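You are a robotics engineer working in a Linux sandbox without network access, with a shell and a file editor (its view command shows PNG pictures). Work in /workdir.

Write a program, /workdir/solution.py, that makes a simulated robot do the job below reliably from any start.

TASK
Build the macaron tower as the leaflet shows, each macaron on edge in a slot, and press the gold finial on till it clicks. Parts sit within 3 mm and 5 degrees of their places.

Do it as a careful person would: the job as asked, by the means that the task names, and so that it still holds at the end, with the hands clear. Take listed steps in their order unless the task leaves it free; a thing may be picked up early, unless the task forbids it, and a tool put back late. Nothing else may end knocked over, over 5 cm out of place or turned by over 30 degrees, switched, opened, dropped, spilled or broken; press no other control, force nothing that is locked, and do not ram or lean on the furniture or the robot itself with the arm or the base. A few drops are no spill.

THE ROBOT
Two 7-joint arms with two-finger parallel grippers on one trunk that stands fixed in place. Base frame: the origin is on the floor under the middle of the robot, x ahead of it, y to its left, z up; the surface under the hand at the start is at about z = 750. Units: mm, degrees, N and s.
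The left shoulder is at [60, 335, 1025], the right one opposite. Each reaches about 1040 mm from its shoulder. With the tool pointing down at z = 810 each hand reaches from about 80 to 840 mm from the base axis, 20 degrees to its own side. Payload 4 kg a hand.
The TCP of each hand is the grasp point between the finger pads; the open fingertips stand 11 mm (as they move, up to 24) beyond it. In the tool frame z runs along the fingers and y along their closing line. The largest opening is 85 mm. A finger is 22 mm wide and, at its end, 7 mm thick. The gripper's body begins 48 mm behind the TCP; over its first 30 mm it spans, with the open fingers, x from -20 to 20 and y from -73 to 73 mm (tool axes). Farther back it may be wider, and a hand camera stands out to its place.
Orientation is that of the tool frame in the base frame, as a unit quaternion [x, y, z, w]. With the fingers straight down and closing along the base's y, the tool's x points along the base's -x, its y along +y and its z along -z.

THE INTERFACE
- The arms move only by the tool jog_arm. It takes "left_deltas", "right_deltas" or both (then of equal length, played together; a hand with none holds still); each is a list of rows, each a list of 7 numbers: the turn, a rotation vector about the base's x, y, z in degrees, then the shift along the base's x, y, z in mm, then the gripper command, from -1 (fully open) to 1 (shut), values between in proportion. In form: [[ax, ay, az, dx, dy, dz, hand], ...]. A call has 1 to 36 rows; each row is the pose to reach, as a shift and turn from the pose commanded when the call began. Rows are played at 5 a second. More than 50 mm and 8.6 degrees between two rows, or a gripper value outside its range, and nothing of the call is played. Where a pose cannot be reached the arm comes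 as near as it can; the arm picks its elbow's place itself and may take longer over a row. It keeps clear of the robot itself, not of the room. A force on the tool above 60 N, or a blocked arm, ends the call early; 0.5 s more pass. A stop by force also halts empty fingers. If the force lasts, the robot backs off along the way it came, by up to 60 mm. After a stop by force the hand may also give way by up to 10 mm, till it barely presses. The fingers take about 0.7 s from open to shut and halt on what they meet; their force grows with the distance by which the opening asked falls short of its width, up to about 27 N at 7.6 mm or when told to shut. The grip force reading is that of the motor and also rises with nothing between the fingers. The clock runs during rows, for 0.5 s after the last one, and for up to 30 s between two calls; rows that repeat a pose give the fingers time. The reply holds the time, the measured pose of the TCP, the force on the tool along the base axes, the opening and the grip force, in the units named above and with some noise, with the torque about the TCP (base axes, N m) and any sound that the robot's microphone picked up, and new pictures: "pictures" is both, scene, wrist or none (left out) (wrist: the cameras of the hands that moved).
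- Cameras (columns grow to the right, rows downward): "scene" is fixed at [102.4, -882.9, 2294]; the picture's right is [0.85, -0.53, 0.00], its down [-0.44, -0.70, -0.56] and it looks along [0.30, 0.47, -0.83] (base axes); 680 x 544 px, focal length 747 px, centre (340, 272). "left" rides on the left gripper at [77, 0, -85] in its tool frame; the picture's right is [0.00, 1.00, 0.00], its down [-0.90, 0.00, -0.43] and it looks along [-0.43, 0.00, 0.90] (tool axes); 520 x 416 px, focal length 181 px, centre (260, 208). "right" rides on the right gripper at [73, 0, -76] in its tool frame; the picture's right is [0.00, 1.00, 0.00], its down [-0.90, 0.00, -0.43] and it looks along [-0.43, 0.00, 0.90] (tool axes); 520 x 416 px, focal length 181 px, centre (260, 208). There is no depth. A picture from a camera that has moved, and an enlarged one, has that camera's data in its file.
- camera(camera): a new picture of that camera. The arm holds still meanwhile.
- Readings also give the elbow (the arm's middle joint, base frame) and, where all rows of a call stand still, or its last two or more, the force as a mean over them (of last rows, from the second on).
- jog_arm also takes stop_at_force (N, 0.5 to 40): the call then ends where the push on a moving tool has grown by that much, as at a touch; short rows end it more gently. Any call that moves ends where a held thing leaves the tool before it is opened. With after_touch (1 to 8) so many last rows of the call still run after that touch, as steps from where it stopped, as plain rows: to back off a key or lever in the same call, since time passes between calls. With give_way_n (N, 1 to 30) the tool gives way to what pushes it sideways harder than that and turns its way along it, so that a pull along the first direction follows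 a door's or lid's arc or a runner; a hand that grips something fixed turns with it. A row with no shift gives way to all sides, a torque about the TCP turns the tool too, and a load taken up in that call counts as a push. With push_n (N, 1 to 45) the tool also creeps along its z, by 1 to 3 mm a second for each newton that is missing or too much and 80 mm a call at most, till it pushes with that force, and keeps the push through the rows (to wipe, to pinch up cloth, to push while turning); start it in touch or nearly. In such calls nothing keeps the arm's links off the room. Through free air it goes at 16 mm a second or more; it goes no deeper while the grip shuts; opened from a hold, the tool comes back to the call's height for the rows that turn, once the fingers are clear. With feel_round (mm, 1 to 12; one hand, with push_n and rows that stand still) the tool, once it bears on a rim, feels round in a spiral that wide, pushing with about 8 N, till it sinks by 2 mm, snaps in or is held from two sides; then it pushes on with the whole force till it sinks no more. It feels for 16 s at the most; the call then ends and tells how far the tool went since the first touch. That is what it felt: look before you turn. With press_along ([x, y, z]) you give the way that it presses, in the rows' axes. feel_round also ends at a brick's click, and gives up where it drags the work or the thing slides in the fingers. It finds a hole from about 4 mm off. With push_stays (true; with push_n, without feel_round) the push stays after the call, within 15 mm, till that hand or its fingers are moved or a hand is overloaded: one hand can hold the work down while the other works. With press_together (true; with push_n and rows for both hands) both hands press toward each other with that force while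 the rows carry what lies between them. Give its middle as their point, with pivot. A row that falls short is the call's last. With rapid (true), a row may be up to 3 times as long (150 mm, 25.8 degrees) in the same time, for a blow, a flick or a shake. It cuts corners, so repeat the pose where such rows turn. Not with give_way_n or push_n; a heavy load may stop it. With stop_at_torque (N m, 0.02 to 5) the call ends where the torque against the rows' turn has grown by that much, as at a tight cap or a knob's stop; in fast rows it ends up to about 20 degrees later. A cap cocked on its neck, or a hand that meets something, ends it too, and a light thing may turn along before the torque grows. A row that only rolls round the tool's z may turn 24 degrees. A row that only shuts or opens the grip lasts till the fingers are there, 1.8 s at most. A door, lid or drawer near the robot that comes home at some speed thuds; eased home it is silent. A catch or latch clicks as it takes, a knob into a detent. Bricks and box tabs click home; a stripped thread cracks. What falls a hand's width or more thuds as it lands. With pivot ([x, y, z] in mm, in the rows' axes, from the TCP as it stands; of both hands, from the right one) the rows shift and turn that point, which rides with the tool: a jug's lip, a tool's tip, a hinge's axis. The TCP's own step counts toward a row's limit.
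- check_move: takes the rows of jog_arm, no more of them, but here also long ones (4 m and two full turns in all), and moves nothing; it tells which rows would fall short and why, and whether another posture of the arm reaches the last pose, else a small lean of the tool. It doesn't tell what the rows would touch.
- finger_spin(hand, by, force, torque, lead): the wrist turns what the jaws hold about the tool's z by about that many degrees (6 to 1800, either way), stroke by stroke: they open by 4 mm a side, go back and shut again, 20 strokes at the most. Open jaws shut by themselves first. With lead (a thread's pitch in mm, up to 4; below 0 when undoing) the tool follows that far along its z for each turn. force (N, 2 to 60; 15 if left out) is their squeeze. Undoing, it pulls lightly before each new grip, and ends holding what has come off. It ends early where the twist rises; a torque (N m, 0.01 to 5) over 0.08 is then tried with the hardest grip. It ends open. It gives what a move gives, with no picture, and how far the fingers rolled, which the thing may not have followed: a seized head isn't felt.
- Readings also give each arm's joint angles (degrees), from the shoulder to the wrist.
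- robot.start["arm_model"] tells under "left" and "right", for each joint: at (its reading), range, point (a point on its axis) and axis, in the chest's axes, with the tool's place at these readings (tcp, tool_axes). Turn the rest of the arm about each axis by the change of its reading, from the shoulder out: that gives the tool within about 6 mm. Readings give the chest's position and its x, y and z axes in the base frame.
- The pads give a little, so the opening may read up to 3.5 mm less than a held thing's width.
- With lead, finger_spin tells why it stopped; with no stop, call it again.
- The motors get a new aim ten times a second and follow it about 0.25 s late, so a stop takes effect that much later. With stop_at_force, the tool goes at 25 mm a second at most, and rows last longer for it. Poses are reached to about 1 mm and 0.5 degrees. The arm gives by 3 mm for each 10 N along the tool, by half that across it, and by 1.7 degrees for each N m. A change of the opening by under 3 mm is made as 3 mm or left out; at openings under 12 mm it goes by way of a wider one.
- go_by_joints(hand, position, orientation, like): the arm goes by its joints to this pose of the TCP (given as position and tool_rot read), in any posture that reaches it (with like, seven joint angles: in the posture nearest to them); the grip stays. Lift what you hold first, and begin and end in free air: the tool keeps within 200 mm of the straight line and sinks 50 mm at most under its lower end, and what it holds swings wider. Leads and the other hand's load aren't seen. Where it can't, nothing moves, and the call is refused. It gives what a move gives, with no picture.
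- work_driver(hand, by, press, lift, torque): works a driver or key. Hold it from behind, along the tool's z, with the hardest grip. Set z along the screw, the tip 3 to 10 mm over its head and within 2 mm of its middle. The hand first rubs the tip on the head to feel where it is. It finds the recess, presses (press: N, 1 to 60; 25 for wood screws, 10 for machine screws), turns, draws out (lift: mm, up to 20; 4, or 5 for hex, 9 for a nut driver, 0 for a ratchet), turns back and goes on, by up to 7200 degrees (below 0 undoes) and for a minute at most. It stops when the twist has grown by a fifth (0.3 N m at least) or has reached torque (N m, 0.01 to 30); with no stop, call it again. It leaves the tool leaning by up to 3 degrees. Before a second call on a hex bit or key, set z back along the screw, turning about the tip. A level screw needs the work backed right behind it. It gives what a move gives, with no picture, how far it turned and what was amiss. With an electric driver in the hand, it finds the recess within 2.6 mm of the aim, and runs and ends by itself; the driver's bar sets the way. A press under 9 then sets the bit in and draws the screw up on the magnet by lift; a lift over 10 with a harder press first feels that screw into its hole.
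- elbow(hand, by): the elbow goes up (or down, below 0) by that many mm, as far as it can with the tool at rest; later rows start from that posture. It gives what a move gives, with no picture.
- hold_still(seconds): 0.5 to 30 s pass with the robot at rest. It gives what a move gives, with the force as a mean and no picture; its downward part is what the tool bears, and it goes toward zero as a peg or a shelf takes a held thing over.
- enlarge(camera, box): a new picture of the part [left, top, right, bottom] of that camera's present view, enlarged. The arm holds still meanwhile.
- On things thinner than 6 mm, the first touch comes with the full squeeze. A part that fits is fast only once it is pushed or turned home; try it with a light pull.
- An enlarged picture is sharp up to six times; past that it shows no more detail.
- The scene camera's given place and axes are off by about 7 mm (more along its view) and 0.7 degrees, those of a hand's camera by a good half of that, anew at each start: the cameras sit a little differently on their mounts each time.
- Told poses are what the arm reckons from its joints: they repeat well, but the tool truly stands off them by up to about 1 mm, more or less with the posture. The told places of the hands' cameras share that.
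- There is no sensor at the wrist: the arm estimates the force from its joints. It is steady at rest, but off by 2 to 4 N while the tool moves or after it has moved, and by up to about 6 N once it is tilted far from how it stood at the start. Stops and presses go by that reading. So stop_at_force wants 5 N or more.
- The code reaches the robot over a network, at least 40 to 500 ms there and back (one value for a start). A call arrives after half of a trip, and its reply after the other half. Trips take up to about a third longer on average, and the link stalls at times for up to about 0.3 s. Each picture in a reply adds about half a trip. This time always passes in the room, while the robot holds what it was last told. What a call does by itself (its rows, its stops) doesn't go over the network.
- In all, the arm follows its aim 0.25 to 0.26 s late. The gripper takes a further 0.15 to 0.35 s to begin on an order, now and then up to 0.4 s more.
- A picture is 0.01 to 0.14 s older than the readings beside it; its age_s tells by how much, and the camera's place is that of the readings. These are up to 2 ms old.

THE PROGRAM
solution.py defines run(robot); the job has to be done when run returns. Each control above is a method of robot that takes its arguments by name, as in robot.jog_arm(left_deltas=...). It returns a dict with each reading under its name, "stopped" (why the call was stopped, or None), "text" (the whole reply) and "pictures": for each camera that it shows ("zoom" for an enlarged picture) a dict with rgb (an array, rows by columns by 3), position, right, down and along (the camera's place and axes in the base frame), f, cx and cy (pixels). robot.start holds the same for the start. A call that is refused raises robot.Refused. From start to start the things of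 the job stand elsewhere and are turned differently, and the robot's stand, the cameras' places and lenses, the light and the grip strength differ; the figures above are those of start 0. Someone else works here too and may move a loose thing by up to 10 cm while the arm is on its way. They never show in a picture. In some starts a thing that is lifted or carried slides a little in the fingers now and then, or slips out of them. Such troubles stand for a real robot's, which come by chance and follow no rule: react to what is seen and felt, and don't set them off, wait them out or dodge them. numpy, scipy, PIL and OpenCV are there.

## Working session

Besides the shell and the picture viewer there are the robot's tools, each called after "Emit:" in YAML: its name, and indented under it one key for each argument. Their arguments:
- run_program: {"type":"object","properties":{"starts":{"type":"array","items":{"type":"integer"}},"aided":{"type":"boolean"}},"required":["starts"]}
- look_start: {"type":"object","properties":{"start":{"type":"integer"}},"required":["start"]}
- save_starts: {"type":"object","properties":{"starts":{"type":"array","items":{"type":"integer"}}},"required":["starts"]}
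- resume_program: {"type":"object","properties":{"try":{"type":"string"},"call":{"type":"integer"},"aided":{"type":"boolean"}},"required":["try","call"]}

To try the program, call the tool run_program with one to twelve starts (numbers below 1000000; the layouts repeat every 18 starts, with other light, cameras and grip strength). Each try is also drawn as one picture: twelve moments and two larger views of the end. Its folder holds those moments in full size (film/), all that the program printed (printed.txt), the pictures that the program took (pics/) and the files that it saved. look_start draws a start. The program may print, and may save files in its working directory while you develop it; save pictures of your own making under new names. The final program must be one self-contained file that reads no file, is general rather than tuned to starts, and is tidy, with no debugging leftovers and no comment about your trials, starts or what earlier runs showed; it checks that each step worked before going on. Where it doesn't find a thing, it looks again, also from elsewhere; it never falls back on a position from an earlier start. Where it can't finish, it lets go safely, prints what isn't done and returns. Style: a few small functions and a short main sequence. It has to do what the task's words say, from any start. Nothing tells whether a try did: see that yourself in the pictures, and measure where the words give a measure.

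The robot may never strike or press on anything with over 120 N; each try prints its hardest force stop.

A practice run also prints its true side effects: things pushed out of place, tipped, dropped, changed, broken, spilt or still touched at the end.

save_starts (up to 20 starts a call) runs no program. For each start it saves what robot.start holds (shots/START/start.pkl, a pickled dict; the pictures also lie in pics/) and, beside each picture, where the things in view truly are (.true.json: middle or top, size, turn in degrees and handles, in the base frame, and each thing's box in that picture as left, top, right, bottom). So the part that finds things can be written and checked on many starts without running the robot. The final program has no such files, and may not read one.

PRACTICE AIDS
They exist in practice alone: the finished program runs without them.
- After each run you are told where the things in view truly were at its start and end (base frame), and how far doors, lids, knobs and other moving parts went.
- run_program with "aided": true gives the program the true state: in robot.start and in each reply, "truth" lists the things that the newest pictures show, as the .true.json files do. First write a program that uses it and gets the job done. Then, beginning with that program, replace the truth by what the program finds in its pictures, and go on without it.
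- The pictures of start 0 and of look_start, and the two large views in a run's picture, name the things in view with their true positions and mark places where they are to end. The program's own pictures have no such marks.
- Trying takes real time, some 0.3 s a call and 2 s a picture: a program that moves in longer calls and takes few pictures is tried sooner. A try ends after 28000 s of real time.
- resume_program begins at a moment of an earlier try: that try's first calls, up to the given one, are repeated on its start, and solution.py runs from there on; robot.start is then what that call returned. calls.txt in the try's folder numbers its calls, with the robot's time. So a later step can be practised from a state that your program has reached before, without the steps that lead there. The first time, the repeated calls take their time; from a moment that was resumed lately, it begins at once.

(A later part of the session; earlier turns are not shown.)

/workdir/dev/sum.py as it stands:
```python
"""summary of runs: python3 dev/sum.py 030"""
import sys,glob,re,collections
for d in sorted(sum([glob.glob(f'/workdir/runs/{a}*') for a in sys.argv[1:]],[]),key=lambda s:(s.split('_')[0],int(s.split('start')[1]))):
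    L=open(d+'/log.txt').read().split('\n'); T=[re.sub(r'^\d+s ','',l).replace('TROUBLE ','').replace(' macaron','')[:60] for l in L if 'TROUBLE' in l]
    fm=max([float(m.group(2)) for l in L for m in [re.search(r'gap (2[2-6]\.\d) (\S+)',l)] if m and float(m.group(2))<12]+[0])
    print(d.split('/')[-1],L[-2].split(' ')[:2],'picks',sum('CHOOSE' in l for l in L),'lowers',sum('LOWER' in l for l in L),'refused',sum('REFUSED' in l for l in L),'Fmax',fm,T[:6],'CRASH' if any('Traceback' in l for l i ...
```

Emit:
run_program:
  starts: [2,5,8,10,13,14,16,0]
  aided: true

```text
start 2: the program ran to its end; ended at 914 s after 705 calls; force stops 0; side effects: none; picture: runs/030_start2/film.png
truly, at the start (base frame, mm): tower base middle [690.0, 49.0, 773.0], turned -176.0 degrees; tower column middle [523.0, 388.0, 776.0], turned 75.0 degrees; large tier middle [833.0, 389.0, 768.0], turned 18.0 degrees; tower column middle [402.0, -264.0, 776.0], turned -7.0 degrees; small tier middle [854.0, -261.0, 768.0], turned 154.0 degrees; purple macaron middle [553.0, 318.0, 780.0], turned 0.0 degrees; purple macaron middle [557.0, -190.0, 780.0], turned -33.0 degrees; purple macaron middle [627.0, 202.0, 780.0], turned 0.0 degrees; purple macaron middle [650.0, -181.0, 780.0], turned -33.0 degrees; purple macaron middle [553.0, 202.0, 780.0], turned 0.0 degrees; teal macaron middle [619.0, -229.0, 780.0], turned -33.0 degrees; teal macaron middle [553.0, 260.0, 780.0], turned 0.0 degrees; teal macaron middle [627.0, 318.0, 780.0], turned 0.0 degrees; teal macaron middle [525.0, -238.0, 780.0], turned -33.0 degrees; white macaron middle [588.0, -141.0, 780.0], turned -33.0 degrees; white macaron middle [627.0, 260.0, 780.0], turned 0.0 degrees
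truly, at the end (base frame, mm): tower base middle [690.0, 49.0, 773.0], turned -176.0 degrees; large tier middle [690.0, 49.0, 842.0], turned -15.0 degrees; small tier middle [691.0, 49.0, 906.0], turned 137.0 degrees; purple macaron middle [624.0, 66.0, 784.0], turned -14.0 degrees; teal macaron middle [640.0, 63.0, 848.0], turned -15.0 degrees; white macaron middle [652.0, 58.0, 912.0], turned -14.0 degrees; white macaron middle [702.0, 12.0, 912.0], turned -73.0 degrees; white macaron middle [718.0, 77.0, 912.0], turned 47.0 degrees; tower finial middle [691.0, 49.0, 941.0], turned -100.0 degrees; macaron rack middle [590.0, 260.0, 763.0], turned -90.0 degrees; macaron rack middle [588.0, -210.0, 763.0], turned -123.0 degrees
The tower is built.

start 5: the program ran to its end; ended at 895 s after 733 calls; force stops 0; side effects: none; picture: runs/030_start5/film.png
truly, at the start (base frame, mm): tower base middle [649.0, 0.0, 773.0], turned -86.0 degrees; tower column middle [478.0, 115.0, 776.0], turned 92.0 degrees; large tier middle [807.0, 357.0, 768.0], turned 156.0 degrees; tower column middle [727.0, -179.0, 776.0], turned -166.0 degrees; small tier middle [774.0, -359.0, 768.0], turned 1.0 degrees; purple macaron middle [569.0, 290.0, 780.0], turned -10.0 degrees; purple macaron middle [464.0, -243.0, 780.0], turned 18.0 degrees; purple macaron middle [621.0, 163.0, 780.0], turned -10.0 degrees; purple macaron middle [516.0, -165.0, 780.0], turned 18.0 degrees; purple macaron middle [548.0, 176.0, 780.0], turned -10.0 degrees; teal macaron middle [534.0, -221.0, 780.0], turned 18.0 degrees; teal macaron middle [558.0, 233.0, 780.0], turned -10.0 degrees; teal macaron middle [642.0, 277.0, 780.0], turned -10.0 degrees; teal macaron middle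 [481.0, -298.0, 780.0], turned 18.0 degrees; white macaron middle [446.0, -188.0, 780.0], turned 18.0 degrees; white macaron middle [631.0, 220.0, 780.0], turned -10.0 degrees
truly, at the end (base frame, mm): tower base middle [649.0, 1.0, 773.0], turned -86.0 degrees; large tier middle [650.0, 0.0, 842.0], turned 95.0 degrees; small tier middle [651.0, 0.0, 906.0], turned 36.0 degrees; purple macaron middle [623.0, 64.0, 784.0], turned -68.0 degrees; purple macaron middle [578.0, -5.0, 784.0], turned 4.0 degrees; teal macaron middle [597.0, -4.0, 848.0], turned 5.0 degrees; teal macaron middle [645.0, 53.0, 848.0], turned -85.0 degrees; white macaron middle [612.0, -3.0, 912.0], turned 6.0 degrees; white macaron middle [674.0, -31.0, 912.0], turned -54.0 degrees; white macaron middle [666.0, 38.0, 912.0], turned 66.0 degrees; tower finial middle [651.0, 0.0, 941.0], turned 16.0 degrees; macaron rack middle [499.0, -232.0, 763.0], turned -72.0 degrees; macaron rack middle [595.0, 226.0, 763.0], turned -100.0 degrees
The tower is built.

start 8: the program ran to its end; ended at 903 s after 703 calls; force stops 0; side effects: none; picture: runs/030_start8/film.png
truly, at the start (base frame, mm): tower base middle [701.0, 37.0, 773.0], turned 82.0 degrees; tower column middle [410.0, 263.0, 776.0], turned -82.0 degrees; large tier middle [586.0, 476.0, 768.0], turned 12.0 degrees; tower column middle [592.0, -204.0, 776.0], turned -41.0 degrees; small tier middle [884.0, -275.0, 768.0], turned 98.0 degrees; purple macaron middle [536.0, 310.0, 780.0], turned 13.0 degrees; purple macaron middle [453.0, -69.0, 780.0], turned 9.0 degrees; purple macaron middle [635.0, 214.0, 780.0], turned 13.0 degrees; purple macaron middle [517.0, 0.0, 780.0], turned 9.0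 degrees; purple macaron middle [563.0, 197.0, 780.0], turned 13.0 degrees; teal macaron middle [526.0, -58.0, 780.0], turned 9.0 degrees; teal macaron middle [550.0, 254.0, 780.0], turned 13.0 degrees; teal macaron middle [608.0, 327.0, 780.0], turned 13.0 degrees; teal macaron middle [462.0, -127.0, 780.0], turned 9.0 degrees; white macaron middle [444.0, -12.0, 780.0], turned 9.0 degrees; white macaron middle [622.0, 271.0, 780.0], turned 13.0 degrees
truly, at the end (base frame, mm): tower base middle [701.0, 37.0, 773.0], turned 82.0 degrees; large tier middle [702.0, 36.0, 842.0], turned -61.0 degrees; small tier middle [702.0, 37.0, 906.0], turned 178.0 degrees; purple macaron middle [640.0, 4.0, 784.0], turned 28.0 degrees; purple macaron middle [652.0, 85.0, 784.0], turned -44.0 degrees; purple macaron middle [732.0, 100.0, 784.0], turned 63.0 degrees; teal macaron middle [656.0, 10.0, 848.0], turned 29.0 degrees; teal macaron middle [675.0, 85.0, 848.0], turned -61.0 degrees; teal macaron middle [749.0, 63.0, 848.0], turned 30.0 degrees; white macaron middle [735.0, 17.0, 912.0], turned -32.0 degrees; white macaron middle [704.0, 78.0, 912.0], turned 88.0 degrees; white macaron middle [668.0, 20.0, 912.0], turned 28.0 degrees; tower finial middle [702.0, 37.0, 941.0], turned 95.0 degrees; macaron rack middle [586.0, 262.0, 763.0], turned -77.0 degrees
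The tower is built.

start 10: the program ran to its end; ended at 900 s after 728 calls; force stops 0; side effects: none; picture: runs/030_start10/film.png
truly, at the start (base frame, mm): tower base middle [722.0, 45.0, 773.0], turned -94.0 degrees; tower column middle [639.0, 414.0, 776.0], turned 11.0 degrees; large tier middle [834.0, 386.0, 768.0], turned -86.0 degrees; tower column middle [592.0, -365.0, 776.0], turned -100.0 degrees; small tier middle [850.0, -330.0, 768.0], turned -143.0 degrees; purple macaron middle [554.0, 308.0, 780.0], turned 15.0 degrees; purple macaron middle [554.0, -213.0, 780.0], turned -3.0 degrees; purple macaron middle [655.0, 215.0, 780.0], turned 15.0 degrees; purple macaron middle [630.0, -159.0, 780.0], turned -3.0 degrees; purple macaron middle [584.0, 196.0, 780.0], turned 15.0 degrees; teal macaron middle [628.0, -217.0, 780.0], turned -3.0 degrees; teal macaron middle [569.0, 252.0, 780.0], turned 15.0 degrees; teal macaron middle [625.0, 327.0, 780.0], turned 15.0 degrees; teal macaron middle [551.0, -271.0, 780.0], turned -3.0 degrees; white macaron middle [556.0, -155.0, 780.0], turned -3.0 degrees; white macaron middle [640.0, 271.0, 780.0], turned 15.0 degrees
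truly, at the end (base frame, mm): tower base middle [722.0, 45.0, 773.0], turned -94.0 degrees; large tier middle [722.0, 46.0, 842.0], turned -93.0 degrees; tower column middle [723.0, 46.0, 874.0], turned 72.0 degrees; small tier middle [723.0, 46.0, 906.0], turned -93.0 degrees; purple macaron middle [653.0, 49.0, 784.0], turned -4.0 degrees; purple macaron middle [697.0, -18.0, 784.0], turned 68.0 degrees; purple macaron middle [705.0, 112.0, 784.0], turned -75.0 degrees; purple macaron middle [783.0, 83.0, 784.0], turned 32.0 degrees; purple macaron middle [775.0, 1.0, 784.0], turned -40.0 degrees; teal macaron middle [667.0, 48.0, 848.0], turned -3.0 degrees; teal macaron middle [725.0, 98.0, 848.0], turned -94.0 degrees; teal macaron middle [776.0, 43.0, 848.0], turned -4.0 degrees; teal macaron middle [719.0, -9.0, 848.0], turned 87.0 degrees; white macaron middle [682.0, 48.0, 912.0], turned -2.0 degrees; white macaron middle [741.0, 11.0, 912.0], turned -64.0 degrees; white macaron middle [745.0, 80.0, 912.0], turned 58.0 degrees
The tower is built.

start 13: the program ran to its end; ended at 1007 s after 776 calls; force stops 0; side effects: none; picture: runs/030_start13/film.png
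truly, at the start (base frame, mm): tower base middle [723.0, 44.0, 773.0], turned -94.0 degrees; tower column middle [742.0, 446.0, 776.0], turned -145.0 degrees; large tier middle [769.0, 264.0, 768.0], turned -73.0 degrees; tower column middle [456.0, -285.0, 776.0], turned -122.0 degrees; small tier middle [800.0, -151.0, 768.0], turned 173.0 degrees; purple macaron middle [498.0, 237.0, 780.0], turned -5.0 degrees; purple macaron middle [604.0, -193.0, 780.0], turned 3.0 degrees; purple macaron middle [562.0, 115.0, 780.0], turned -5.0 degrees; purple macaron middle [675.0, -132.0, 780.0], turned 3.0 degrees; purple macaron middle [489.0, 121.0, 780.0], turned -5.0 degrees; teal macaron middle [678.0, -190.0, 780.0], turned 3.0 degrees; teal macaron middle [494.0, 179.0, 780.0], turned -5.0 degrees; teal macaron middle [572.0, 230.0, 780.0], turned -5.0 degrees; teal macaron middle [607.0, -251.0, 780.0], turned 3.0 degrees; white macaron middle [601.0, -136.0, 780.0], turned 3.0 degrees; white macaron middle [567.0, 173.0, 780.0], turned -5.0 degrees
truly, at the end (base frame, mm): tower base middle [723.0, 44.0, 773.0], turned -94.0 degrees; large tier middle [724.0, 44.0, 842.0], turned -93.0 degrees; purple macaron middle [707.0, 111.0, 784.0], turned -76.0 degrees; purple macaron middle [697.0, -20.0, 784.0], turned 68.0 degrees; purple macaron middle [777.0, 0.0, 784.0], turned -41.0 degrees; tower finial middle [887.0, -364.0, 765.0], turned 92.0 degrees; macaron rack middle [530.0, 176.0, 763.0], turned -95.0 degrees
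Stopped: no finial is in sight and within reach. N

start 14: the program ran to its end; ended at 1286 s after 1074 calls; force stops 0; side effects: none; picture: runs/030_start14/film.png
truly, at the start (base frame, mm): tower base middle [689.0, 98.0, 773.0], turned -92.0 degrees; tower column middle [466.0, 397.0, 776.0], turned -176.0 degrees; large tier middle [795.0, 369.0, 768.0], turned -93.0 degrees; tower column middle [809.0, -108.0, 776.0], turned 68.0 degrees; small tier middle [859.0, -227.0, 768.0], turned 166.0 degrees; purple macaron middle [550.0, 361.0, 780.0], turned 0.0 degrees; purple macaron middle [545.0, -119.0, 780.0], turned -33.0 degrees; purple macaron middle [623.0, 244.0, 780.0], turned 0.0 degrees; purple macaron middle [639.0, -111.0, 780.0], turned -33.0 degrees; purple macaron middle [549.0, 245.0, 780.0], turned 0.0 degrees; teal macaron middle [607.0, -159.0, 780.0], turned -33.0 degrees; teal macaron middle [549.0, 303.0, 780.0], turned 0.0 degrees; teal macaron middle [624.0, 360.0, 780.0], turned 0.0 degrees; teal macaron middle [513.0, -167.0, 780.0], turned -33.0 degrees; white macaron middle [577.0, -70.0, 780.0], turned -33.0 degrees; white macaron middle [623.0, 302.0, 780.0], turned 0.0 degrees
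truly, at the end (base frame, mm): tower base middle [689.0, 98.0, 773.0], turned -92.0 degrees; large tier middle [689.0, 98.0, 842.0], turned -92.0 degrees; small tier middle [690.0, 98.0, 906.0], turned 147.0 degrees; purple macaron middle [743.0, 56.0, 784.0], turned -38.0 degrees; purple macaron middle [664.0, 31.0, 784.0], turned 70.0 degrees; purple macaron middle [669.0, 166.0, 784.0], turned -74.0 degrees; white macaron middle [711.0, 132.0, 912.0], turned 57.0 degrees; white macaron middle [709.0, 61.0, 912.0], turned -63.0 degrees; white macaron middle [650.0, 100.0, 912.0], turned -3.0 degrees; tower finial middle [690.0, 98.0, 941.0], turned 139.0 degrees; macaron rack middle [586.0, 302.0, 763.0], turned -90.0 degrees; macaron rack middle [576.0, -139.0, 763.0], turned -123.0 degrees
The tower is built.

start 16: the program ran to its end; ended at 889 s after 725 calls; force stops 0; side effects: none; picture: runs/030_start16/film.png
truly, at the start (base frame, mm): tower base middle [634.0, 98.0, 773.0], turned -179.0 degrees; tower column middle [549.0, 517.0, 776.0], turned -121.0 degrees; large tier middle [796.0, 486.0, 768.0], turned 113.0 degrees; tower column middle [554.0, -343.0, 776.0], turned -42.0 degrees; small tier middle [787.0, -286.0, 768.0], turned -176.0 degrees; purple macaron middle [504.0, 390.0, 780.0], turned 2.0 degrees; purple macaron middle [577.0, -154.0, 780.0], turned -12.0 degrees; purple macaron middle [583.0, 277.0, 780.0], turned 2.0 degrees; purple macaron middle [661.0, -113.0, 780.0], turned -12.0 degrees; purple macaron middle [509.0, 274.0, 780.0], turned 2.0 degrees; teal macaron middle [649.0, -169.0, 780.0], turned -12.0 degrees; teal macaron middle [507.0, 332.0, 780.0], turned 2.0 degrees; teal macaron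 middle [578.0, 393.0, 780.0], turned 2.0 degrees; teal macaron middle [565.0, -211.0, 780.0], turned -12.0 degrees; white macaron middle [588.0, -98.0, 780.0], turned -12.0 degrees; white macaron middle [581.0, 335.0, 780.0], turned 2.0 degrees
truly, at the end (base frame, mm): tower base middle [634.0, 98.0, 773.0], turned -179.0 degrees; large tier middle [635.0, 98.0, 842.0], turned 71.0 degrees; small tier middle [635.0, 99.0, 906.0], turned -108.0 degrees; purple macaron middle [701.0, 122.0, 784.0], turned 18.0 degrees; purple macaron middle [568.0, 118.0, 784.0], turned -17.0 degrees; purple macaron middle [634.0, 169.0, 784.0], turned -90.0 degrees; purple macaron middle [594.0, 42.0, 784.0], turned 55.0 degrees; teal macaron middle [653.0, 150.0, 848.0], turned 72.0 degrees; teal macaron middle [584.0, 116.0, 848.0], turned -20.0 degrees; white macaron middle [643.0, 58.0, 912.0], turned -78.0 degrees; white macaron middle [599.0, 112.0, 912.0], turned -18.0 degrees; white macaron middle [664.0, 124.0, 912.0], turned 42.0 degrees; tower finial middle [635.0, 99.0, 941.0], turned 93.0 degrees; macaron rack middle [544.0, 336.0, 763.0], turned -87.0 degrees
The tower is built.

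start 0: the program ran to its end; ended at 1215 s after 789 calls; force stops 0; side effects: none; picture: runs/030_start0/film.png
truly, at the start (base frame, mm): tower base middle [640.0, -13.0, 773.0], turned -80.0 degrees; tower column middle [435.0, 233.0, 776.0], turned -134.0 degrees; large tier middle [768.0, 252.0, 768.0], turned -90.0 degrees; tower column middle [521.0, -397.0, 776.0], turned -154.0 degrees; small tier middle [753.0, -338.0, 768.0], turned -76.0 degrees; purple macaron middle [559.0, 274.0, 780.0], turned 3.0 degrees; purple macaron middle [483.0, -258.0, 780.0], turned 11.0 degrees; purple macaron middle [639.0, 162.0, 780.0], turned 3.0 degrees; purple macaron middle [545.0, -187.0, 780.0], turned 11.0 degrees; purple macaron middle [565.0, 158.0, 780.0], turned 3.0 degrees; teal macaron middle [556.0, -244.0, 780.0], turned 11.0 degrees; teal macaron middle [562.0, 216.0, 780.0], turned 3.0 degrees; teal macaron middle [633.0, 278.0, 780.0], turned 3.0 degrees; teal macaron middle [494.0, -315.0, 780.0], turned 11.0 degrees; white macaron middle [473.0, -201.0, 780.0], turned 11.0 degrees; white macaron middle [636.0, 220.0, 780.0], turned 3.0 degrees
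truly, at the end (base frame, mm): tower base middle [640.0, -13.0, 773.0], turned -80.0 degrees; large tier middle [640.0, -14.0, 842.0], turned -170.0 degrees; small tier middle [640.0, -13.0, 906.0], turned -79.0 degrees; purple macaron middle [571.0, -25.0, 784.0], turned 9.0 degrees; purple macaron middle [629.0, -83.0, 784.0], turned 82.0 degrees; purple macaron middle [701.0, -44.0, 784.0], turned -27.0 degrees; teal macaron middle [588.0, -22.0, 848.0], turned 9.0 degrees; teal macaron middle [649.0, -67.0, 848.0], turned 99.0 degrees; white macaron middle [653.0, 24.0, 912.0], turned 71.0 degrees; white macaron middle [666.0, -42.0, 912.0], turned -49.0 degrees; white macaron middle [603.0, -21.0, 912.0], turned 11.0 degrees; tower finial middle [640.0, -13.0, 941.0], turned -127.0 degrees; macaron rack middle [520.0, -252.0, 763.0], turned -80.0 degrees; macaron rack middle [599.0, 218.0, 763.0], turned -87.0 degrees
The tower is built.
```

```bash
cd /workdir; python3 dev/sum.py 030; grep -h -A0 -E 'finial' runs/030_start13/log.txt | grep -v TROUBLE | head -8 | cut -c1-160; grep -E ' SEE .*(finial|column)' runs/030_start13/log.txt | head -20 | cut -c1-150
```

```text
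030_start0 ['1215s', '#789'] picks 19 lowers 38 refused 0 Fmax 3.0 ['#339 the fingers missed the large tier'] 
030_start2 ['914s', '#705'] picks 17 lowers 35 refused 6 Fmax 3.4 [] 
030_start5 ['895s', '#733'] picks 18 lowers 42 refused 0 Fmax 3.6 [] 
030_start8 ['903s', '#703'] picks 18 lowers 37 refused 0 Fmax 3.2 [] 
030_start10 ['900s', '#728'] picks 18 lowers 37 refused 1 Fmax 3.7 [] 
030_start13 ['1007s', '#776'] picks 16 lowers 32 refused 0 Fmax 4.1 ['#653 no finial is in sight and within reach', '#674 no finial is in sight and within reach', '#695 no finial is in sight and within reach', '#715 no finial is in sight and within reach', '#735 no finial is in sight and within reach', '#755 no finial is in sight and within reach'] 
030_start14 ['1286s', '#1074'] picks 21 lowers 41 refused 0 Fmax 3.4 ['#481 stopped in row 2 (right hand): the held thing left the ', '#581 no teal is in sight and within reach', '#680 no teal is in sight and within reach', '#737 the teal slipped out of the fingers'] 
030_start16 ['889s', '#725'] picks 17 lowers 35 refused 1 Fmax 3.1 [] 
142s #120 SEE 0.94 87 finial [ 885.4 -363.4  764.6] tilt 86.0 az -88
--
812s #653 PRINT Trying again: no finial is in sight and within reach.
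--
820s #658 FIT check_seat 0.00 70 d [0. 0. 0. 0. 0. 0.] finial [722.5  42.5 940.5] tilt 0.1 az -50
--
842s #674 SEE 0.94 96 finial [ 886.1 -362.8  764.6] tilt 86.0 az -88
--
118s #97 SEE 0.32 66 column [1010.5   -6.   763. ] tilt 90.0 az 7 | err [554.5 279.  -13. ] tyaw -122.0 ttilt 0
128s #110 SEE 0.94 61 column [742.2 447.4 776.5] tilt 0.0 az 27 | err [0.2 1.4 0.5] tyaw -145.0 ttilt 0
142s #120 SEE 0.94 87 finial [ 885.4 -363.4  764.6] tilt 86.0 az -88
142s #121 SEE 0.75 61 column [ 454.4 -286.2  776.5] tilt 0.0 az 131 | err [-1.6 -1.2  0.5] tyaw -122.0 ttilt 0
367s #300 SEE 0.75 55 column [741.7 447.1 776.5] tilt 0.0 az 37 | err [-0.3  1.1  0.5] tyaw -145.0 ttilt 0
608s #496 SEE 1.00 73 column [ 454.1 -284.9  776.5] tilt 0.0 az 102 | err [-1.9  0.1  0.5] tyaw -122.0 ttilt 0
839s #671 SEE 0.72 55 column [ 886.2 -361.6  763. ] tilt 90.0 az -86 | err [ 162.2 -404.6 -111. ] tyaw 161.0 ttilt 0
842s #674 SEE 0.94 96 finial [ 886.1 -362.8  764.6] tilt 86.0 az -88
870s #691 SEE 0.78 50 column [ 887.1 -361.8  763. ] tilt 90.0 az -82 | err [ 163.1 -404.8 -111. ] tyaw 161.0 ttilt 0
870s #692 SEE 0.35 40 column [1022.3   21.   763. ] tilt 90.0 az -157 | err [ 298.3  -22.  -111. ] tyaw 161.0 ttilt 0
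874s #695 SEE 0.93 97 finial [ 885.9 -362.8  764.6] tilt 86.0 az -88
903s #712 SEE 0.75 52 column [ 886.9 -361.8  763. ] tilt 90.0 az -84 | err [ 162.9 -404.8 -111. ] tyaw 161.0 ttilt 0
906s #715 SEE 0.92 97 finial [ 886.4 -362.9  764.6] tilt 86.0 az -88
934s #732 SEE 0.70 54 column [ 886.9 -361.8  763. ] tilt 90.0 az -84 | err [ 162.9 -404.8 -111. ] tyaw 161.0 ttilt 0
938s #735 SEE 0.95 97 finial [ 885.9 -362.9  764.6] tilt 86.0 az -88
966s #752 SEE 0.72 54 column [ 886.1 -361.6  763. ] tilt 90.0 az -87 | err [ 162.1 -404.6 -111. ] tyaw 161.0 ttilt 0
969s #755 SEE 0.94 97 finial [ 885.8 -362.6  764.6] tilt 86.0 az -88
998s #772 SEE 0.73 52 column [ 886.7 -361.5  763. ] tilt 90.0 az -84 | err [ 162.7 -404.5 -111. ] tyaw 161.0 ttilt 0
1001s #775 SEE 0.90 97 finial [ 886.1 -363.   764.6] tilt 86.0 az -88
```

View /workdir/runs/030_start2/film.png

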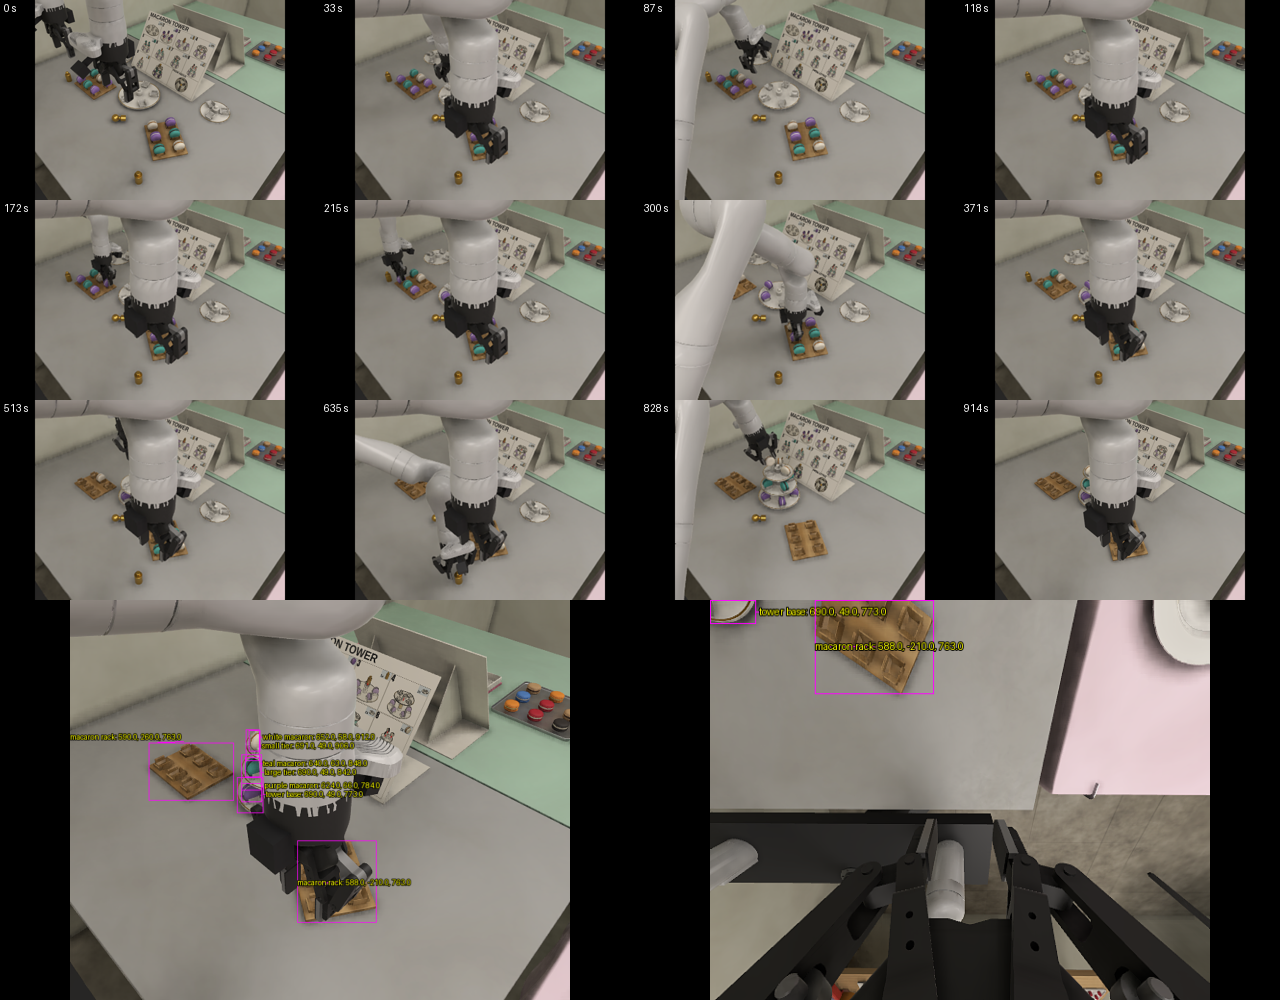

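```bash
cd /workdir && dev/lg 030_start0 325 342 m; grep -E '#3(3[0-9]) SEE' runs/030_start0/log.txt | cut -c1-150; grep -E 'CHOOSE' runs/030_start0/log.txt | grep -v macaron | cut -c1-140; for s in 5 8 10; do echo $s; grep -E 'CHOOSE' runs/030_start$s/log.txt | grep -v macaron | cut -c1-140; done; grep LOWER runs/030_start5/log.txt | awk '$5>2' | cut -c1-100
```

```text
#325 jog r [600.1 -35.2 944.2] F [-0.1, -0.6, -1.2] gap 37.7 0.1 
#327 FIT check_seat 1.00 48 d [-1.2 -1. 0.2 -2.2 4.1 0.4] column [637.9 -14.7 810.8] tilt 4.6 az 29 | err [-1.1 -0.7 -0.2] tyaw -115.0 ttilt 0
#327 CHOOSE large tier left cost 0.21 seat 0 at [769.5 253.7 786.3] lean 10 camz 0.17 head -20 width 15 depth 9.9
#328 jog r [600.4 -35.2 951.8] F [-1.2, 0.8, -2.4] gap 37.7 0.2 
#329 go_ r [ 369.4 -370.2 1080.1] F [-2.1, -0.7, -1.5] gap 37.7 0.0 
#330 go_ l [748.9 260.7 951.6] F [0.0, -0.8, -0.2] gap 37.7 0.0 
#331 jog l [749.3 261.3 928.2] F [-0.6, 0.2, -0.2] gap 37.7 0.1 
#332 jog l [749.3 261.2 928.3] F [-0.6, 0.2, 0.2] gap 28.8 0.1 
#335 jog l [766.8 254.8 841. ] F [0.1, 0.7, -0.2] gap 28.8 0.0 
#336 jog l [765.6 254.2 816.9] F [-1.7, 0.8, 0.5] gap 28.8 0.1 9 
#337 jog l [766.2 254.5 799.8] F [-1.7, -0.4, 0.0] gap 28.8 0.1 8 
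#337 LOWER short -0.4 off [-0. 0.1 -0.4 -0.2 0.1 -0. ]
#338 jog l [766.3 254.5 800.1] F [-1.8, -0.4, 0.0] gap 5.5 0.0 
#339 jog l [766.3 254.5 800.1] F [-1.8, -0.4, 0.0] gap 29.5 0.0 
#339 TROUBLE the fingers missed the large tier
#339 PRINT Trying again: the fingers missed the large tier.
#340 jog l [766.2 254.9 952.5] F [-1.0, 1.1, -0.5] gap 29.5 0.1 
#341 go_ l [ 370.2 370. 1079.9] F [-0.1, 0.9, -0.5] gap 29.5 0.1 
#342 go_ r [634.2 -15.9 983.5] F [-1.4, 0.8, -0.9] gap 37.7 0.0 
504s #334 SEE 0.91 196 large tier [768.5 253.6 767.7] tilt 0.0 az -105 yaw 0.0 | err [ 0.5  1.6 -0.3] tyaw -90.0 ttilt 0 dyaw 0.0
449s #297 CHOOSE column right cost 0.21 seat 0 at [ 521.  -398.8  776. ] lean 0 camz 0.00 head -9 width 26 depth 10.0 cpu 0.2
492s #327 CHOOSE large tier left cost 0.21 seat 0 at [769.5 253.7 786.3] lean 10 camz 0.17 head -20 width 15 depth 9.9 cpu 0.0
581s #397 CHOOSE large tier left cost 0.55 seat 0 at [829.3 324.5 786.4] lean 15 camz 0.26 head 1 width 15 depth 9.2 cpu 0.0
834s #561 CHOOSE column left cost 0.40 seat 0 at [436.2 234.2 776. ] lean 15 camz -0.26 head -10 width 26 depth 10.0 cpu 0.2
884s #591 CHOOSE small tier right cost 0.17 seat 0 at [ 753.9 -339.3  787.1] lean 10 camz 0.17 head 24 width 15 depth 10.0 cpu 0.1
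1094s #726 CHOOSE finial right cost 3.07 seat 0 at [ 603.5 -433.9  765.5] lean 36 camz 0.59 head 16 width 31 depth 10.0 cpu 0.1
1140s #747 CHOOSE finial right cost 0.31 seat 0 at [448.4  -4.9 792.5] lean 10 camz 0.17 head 100 width 31 depth 10.0 cpu 0.2
5
338s #285 CHOOSE column right cost 0.13 seat 0 at [ 728.6 -178.   776. ] lean 10 camz 0.17 head 19 width 26 depth 10.0 cpu 0.4
389s #333 CHOOSE large tier left cost 0.37 seat 0 at [807.5 357.3 786.1] lean 15 camz 0.26 head 6 width 15 depth 9.2 cpu 0.0
586s #497 CHOOSE column right cost 0.26 seat 0 at [477.  115.4 776. ] lean 10 camz 0.17 head 100 width 26 depth 10.0 cpu 0.2
622s #527 CHOOSE small tier right cost 0.24 seat 0 at [ 775.5 -358.6  787.3] lean 10 camz 0.17 head 1 width 15 depth 9.9 cpu 0.0
777s #658 CHOOSE finial right cost 1.42 seat 0 at [ 626.5 -366.6  765.5] lean 41 camz 0.66 head -85 width 31 depth 10.0 cpu 0.1
814s #679 CHOOSE finial left cost 0.38 seat 0 at [448.4  -4.9 792.5] lean 10 camz 0.17 head -100 width 31 depth 10.0 cpu 0.2
8
359s #281 CHOOSE column left cost 0.45 seat 0 at [410.4 262.6 776. ] lean 20 camz -0.34 head -9 width 26 depth 10.0 cpu 0.3
396s #312 CHOOSE large tier left cost 0.27 seat 0 at [585.8 476.5 785.3] lean 10 camz 0.17 head 62 width 15 depth 9.9 cpu 0.0
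592s #478 CHOOSE column right cost 0.68 seat 0 at [ 591.1 -205.3  776. ] lean 25 camz -0.42 head -70 width 26 depth 10.0 cpu 0.1
627s #507 CHOOSE small tier right cost 1.10 seat 0 at [ 883.7 -276.4  786.2] lean 30 camz 0.50 head -12 width 15 depth 7.1 cpu 0.0
792s #638 CHOOSE finial right cost 0.24 seat 0 at [ 692.2 -210.6  765.5] lean 1 camz 0.02 head 17 width 31 depth 9.7 cpu 0.1
832s #660 CHOOSE finial left cost 2.90 seat 0 at [409.7  84.  765.5] lean 46 camz 0.72 head 60 width 31 depth 9.7 cpu 0.0
10
348s #297 CHOOSE column left cost 0.23 seat 0 at [639.8 413.7 776. ] lean 10 camz 0.17 head 60 width 26 depth 10.0 cpu 0.2
388s #329 CHOOSE large tier left cost 0.59 seat 0 at [835.2 385.4 786.8] lean 20 camz 0.34 head 3 width 15 depth 8.4 cpu 0.0
584s #495 CHOOSE column right cost 0.80 seat 0 at [ 592.9 -365.1  776. ] lean 30 camz -0.50 head 83 width 26 depth 10.0 cpu 0.1
632s #529 CHOOSE small tier right cost 0.82 seat 0 at [ 851.5 -330.7  786.4] lean 25 camz 0.42 head -13 width 15 depth 7.8 cpu 0.0
797s #664 CHOOSE finial left cost 2.87 seat 0 at [ 452.9 -244.   765.5] lean 31 camz 0.52 head 18 width 31 depth 8.6 cpu 0.1
839s #687 CHOOSE finial left cost 0.77 seat 0 at [448.4  -4.9 792.5] lean 30 camz -0.50 head 40 width 31 depth 10.0 cpu 0.2
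367s #310 LOWER short 8.7 off [-0.3 -0.3  8.7 -0.1  0.1  0.2] cpu 0.0
373s #316 LOWER short 10.7 off [-1.1 -0.4 10.7 -0.1  0.1  0.2] cpu 0.0
378s #322 LOWER short 10.9 off [ 0.5 -1.2 10.9 -0.2  0.   0.2] cpu 0.0
852s #706 LOWER short 13.0 off [-0.  -0.  13.  -0.1  0.1  0.2] cpu 0.0
858s #710 LOWER short 12.5 off [ 0.3 -0.4 12.5  0.4 -0.2  0.2] cpu 0.0
886s #728 LOWER short 8.6 off [ 0.6  0.7  8.6  0.  -0.5 -0. ] cpu 0.0
```

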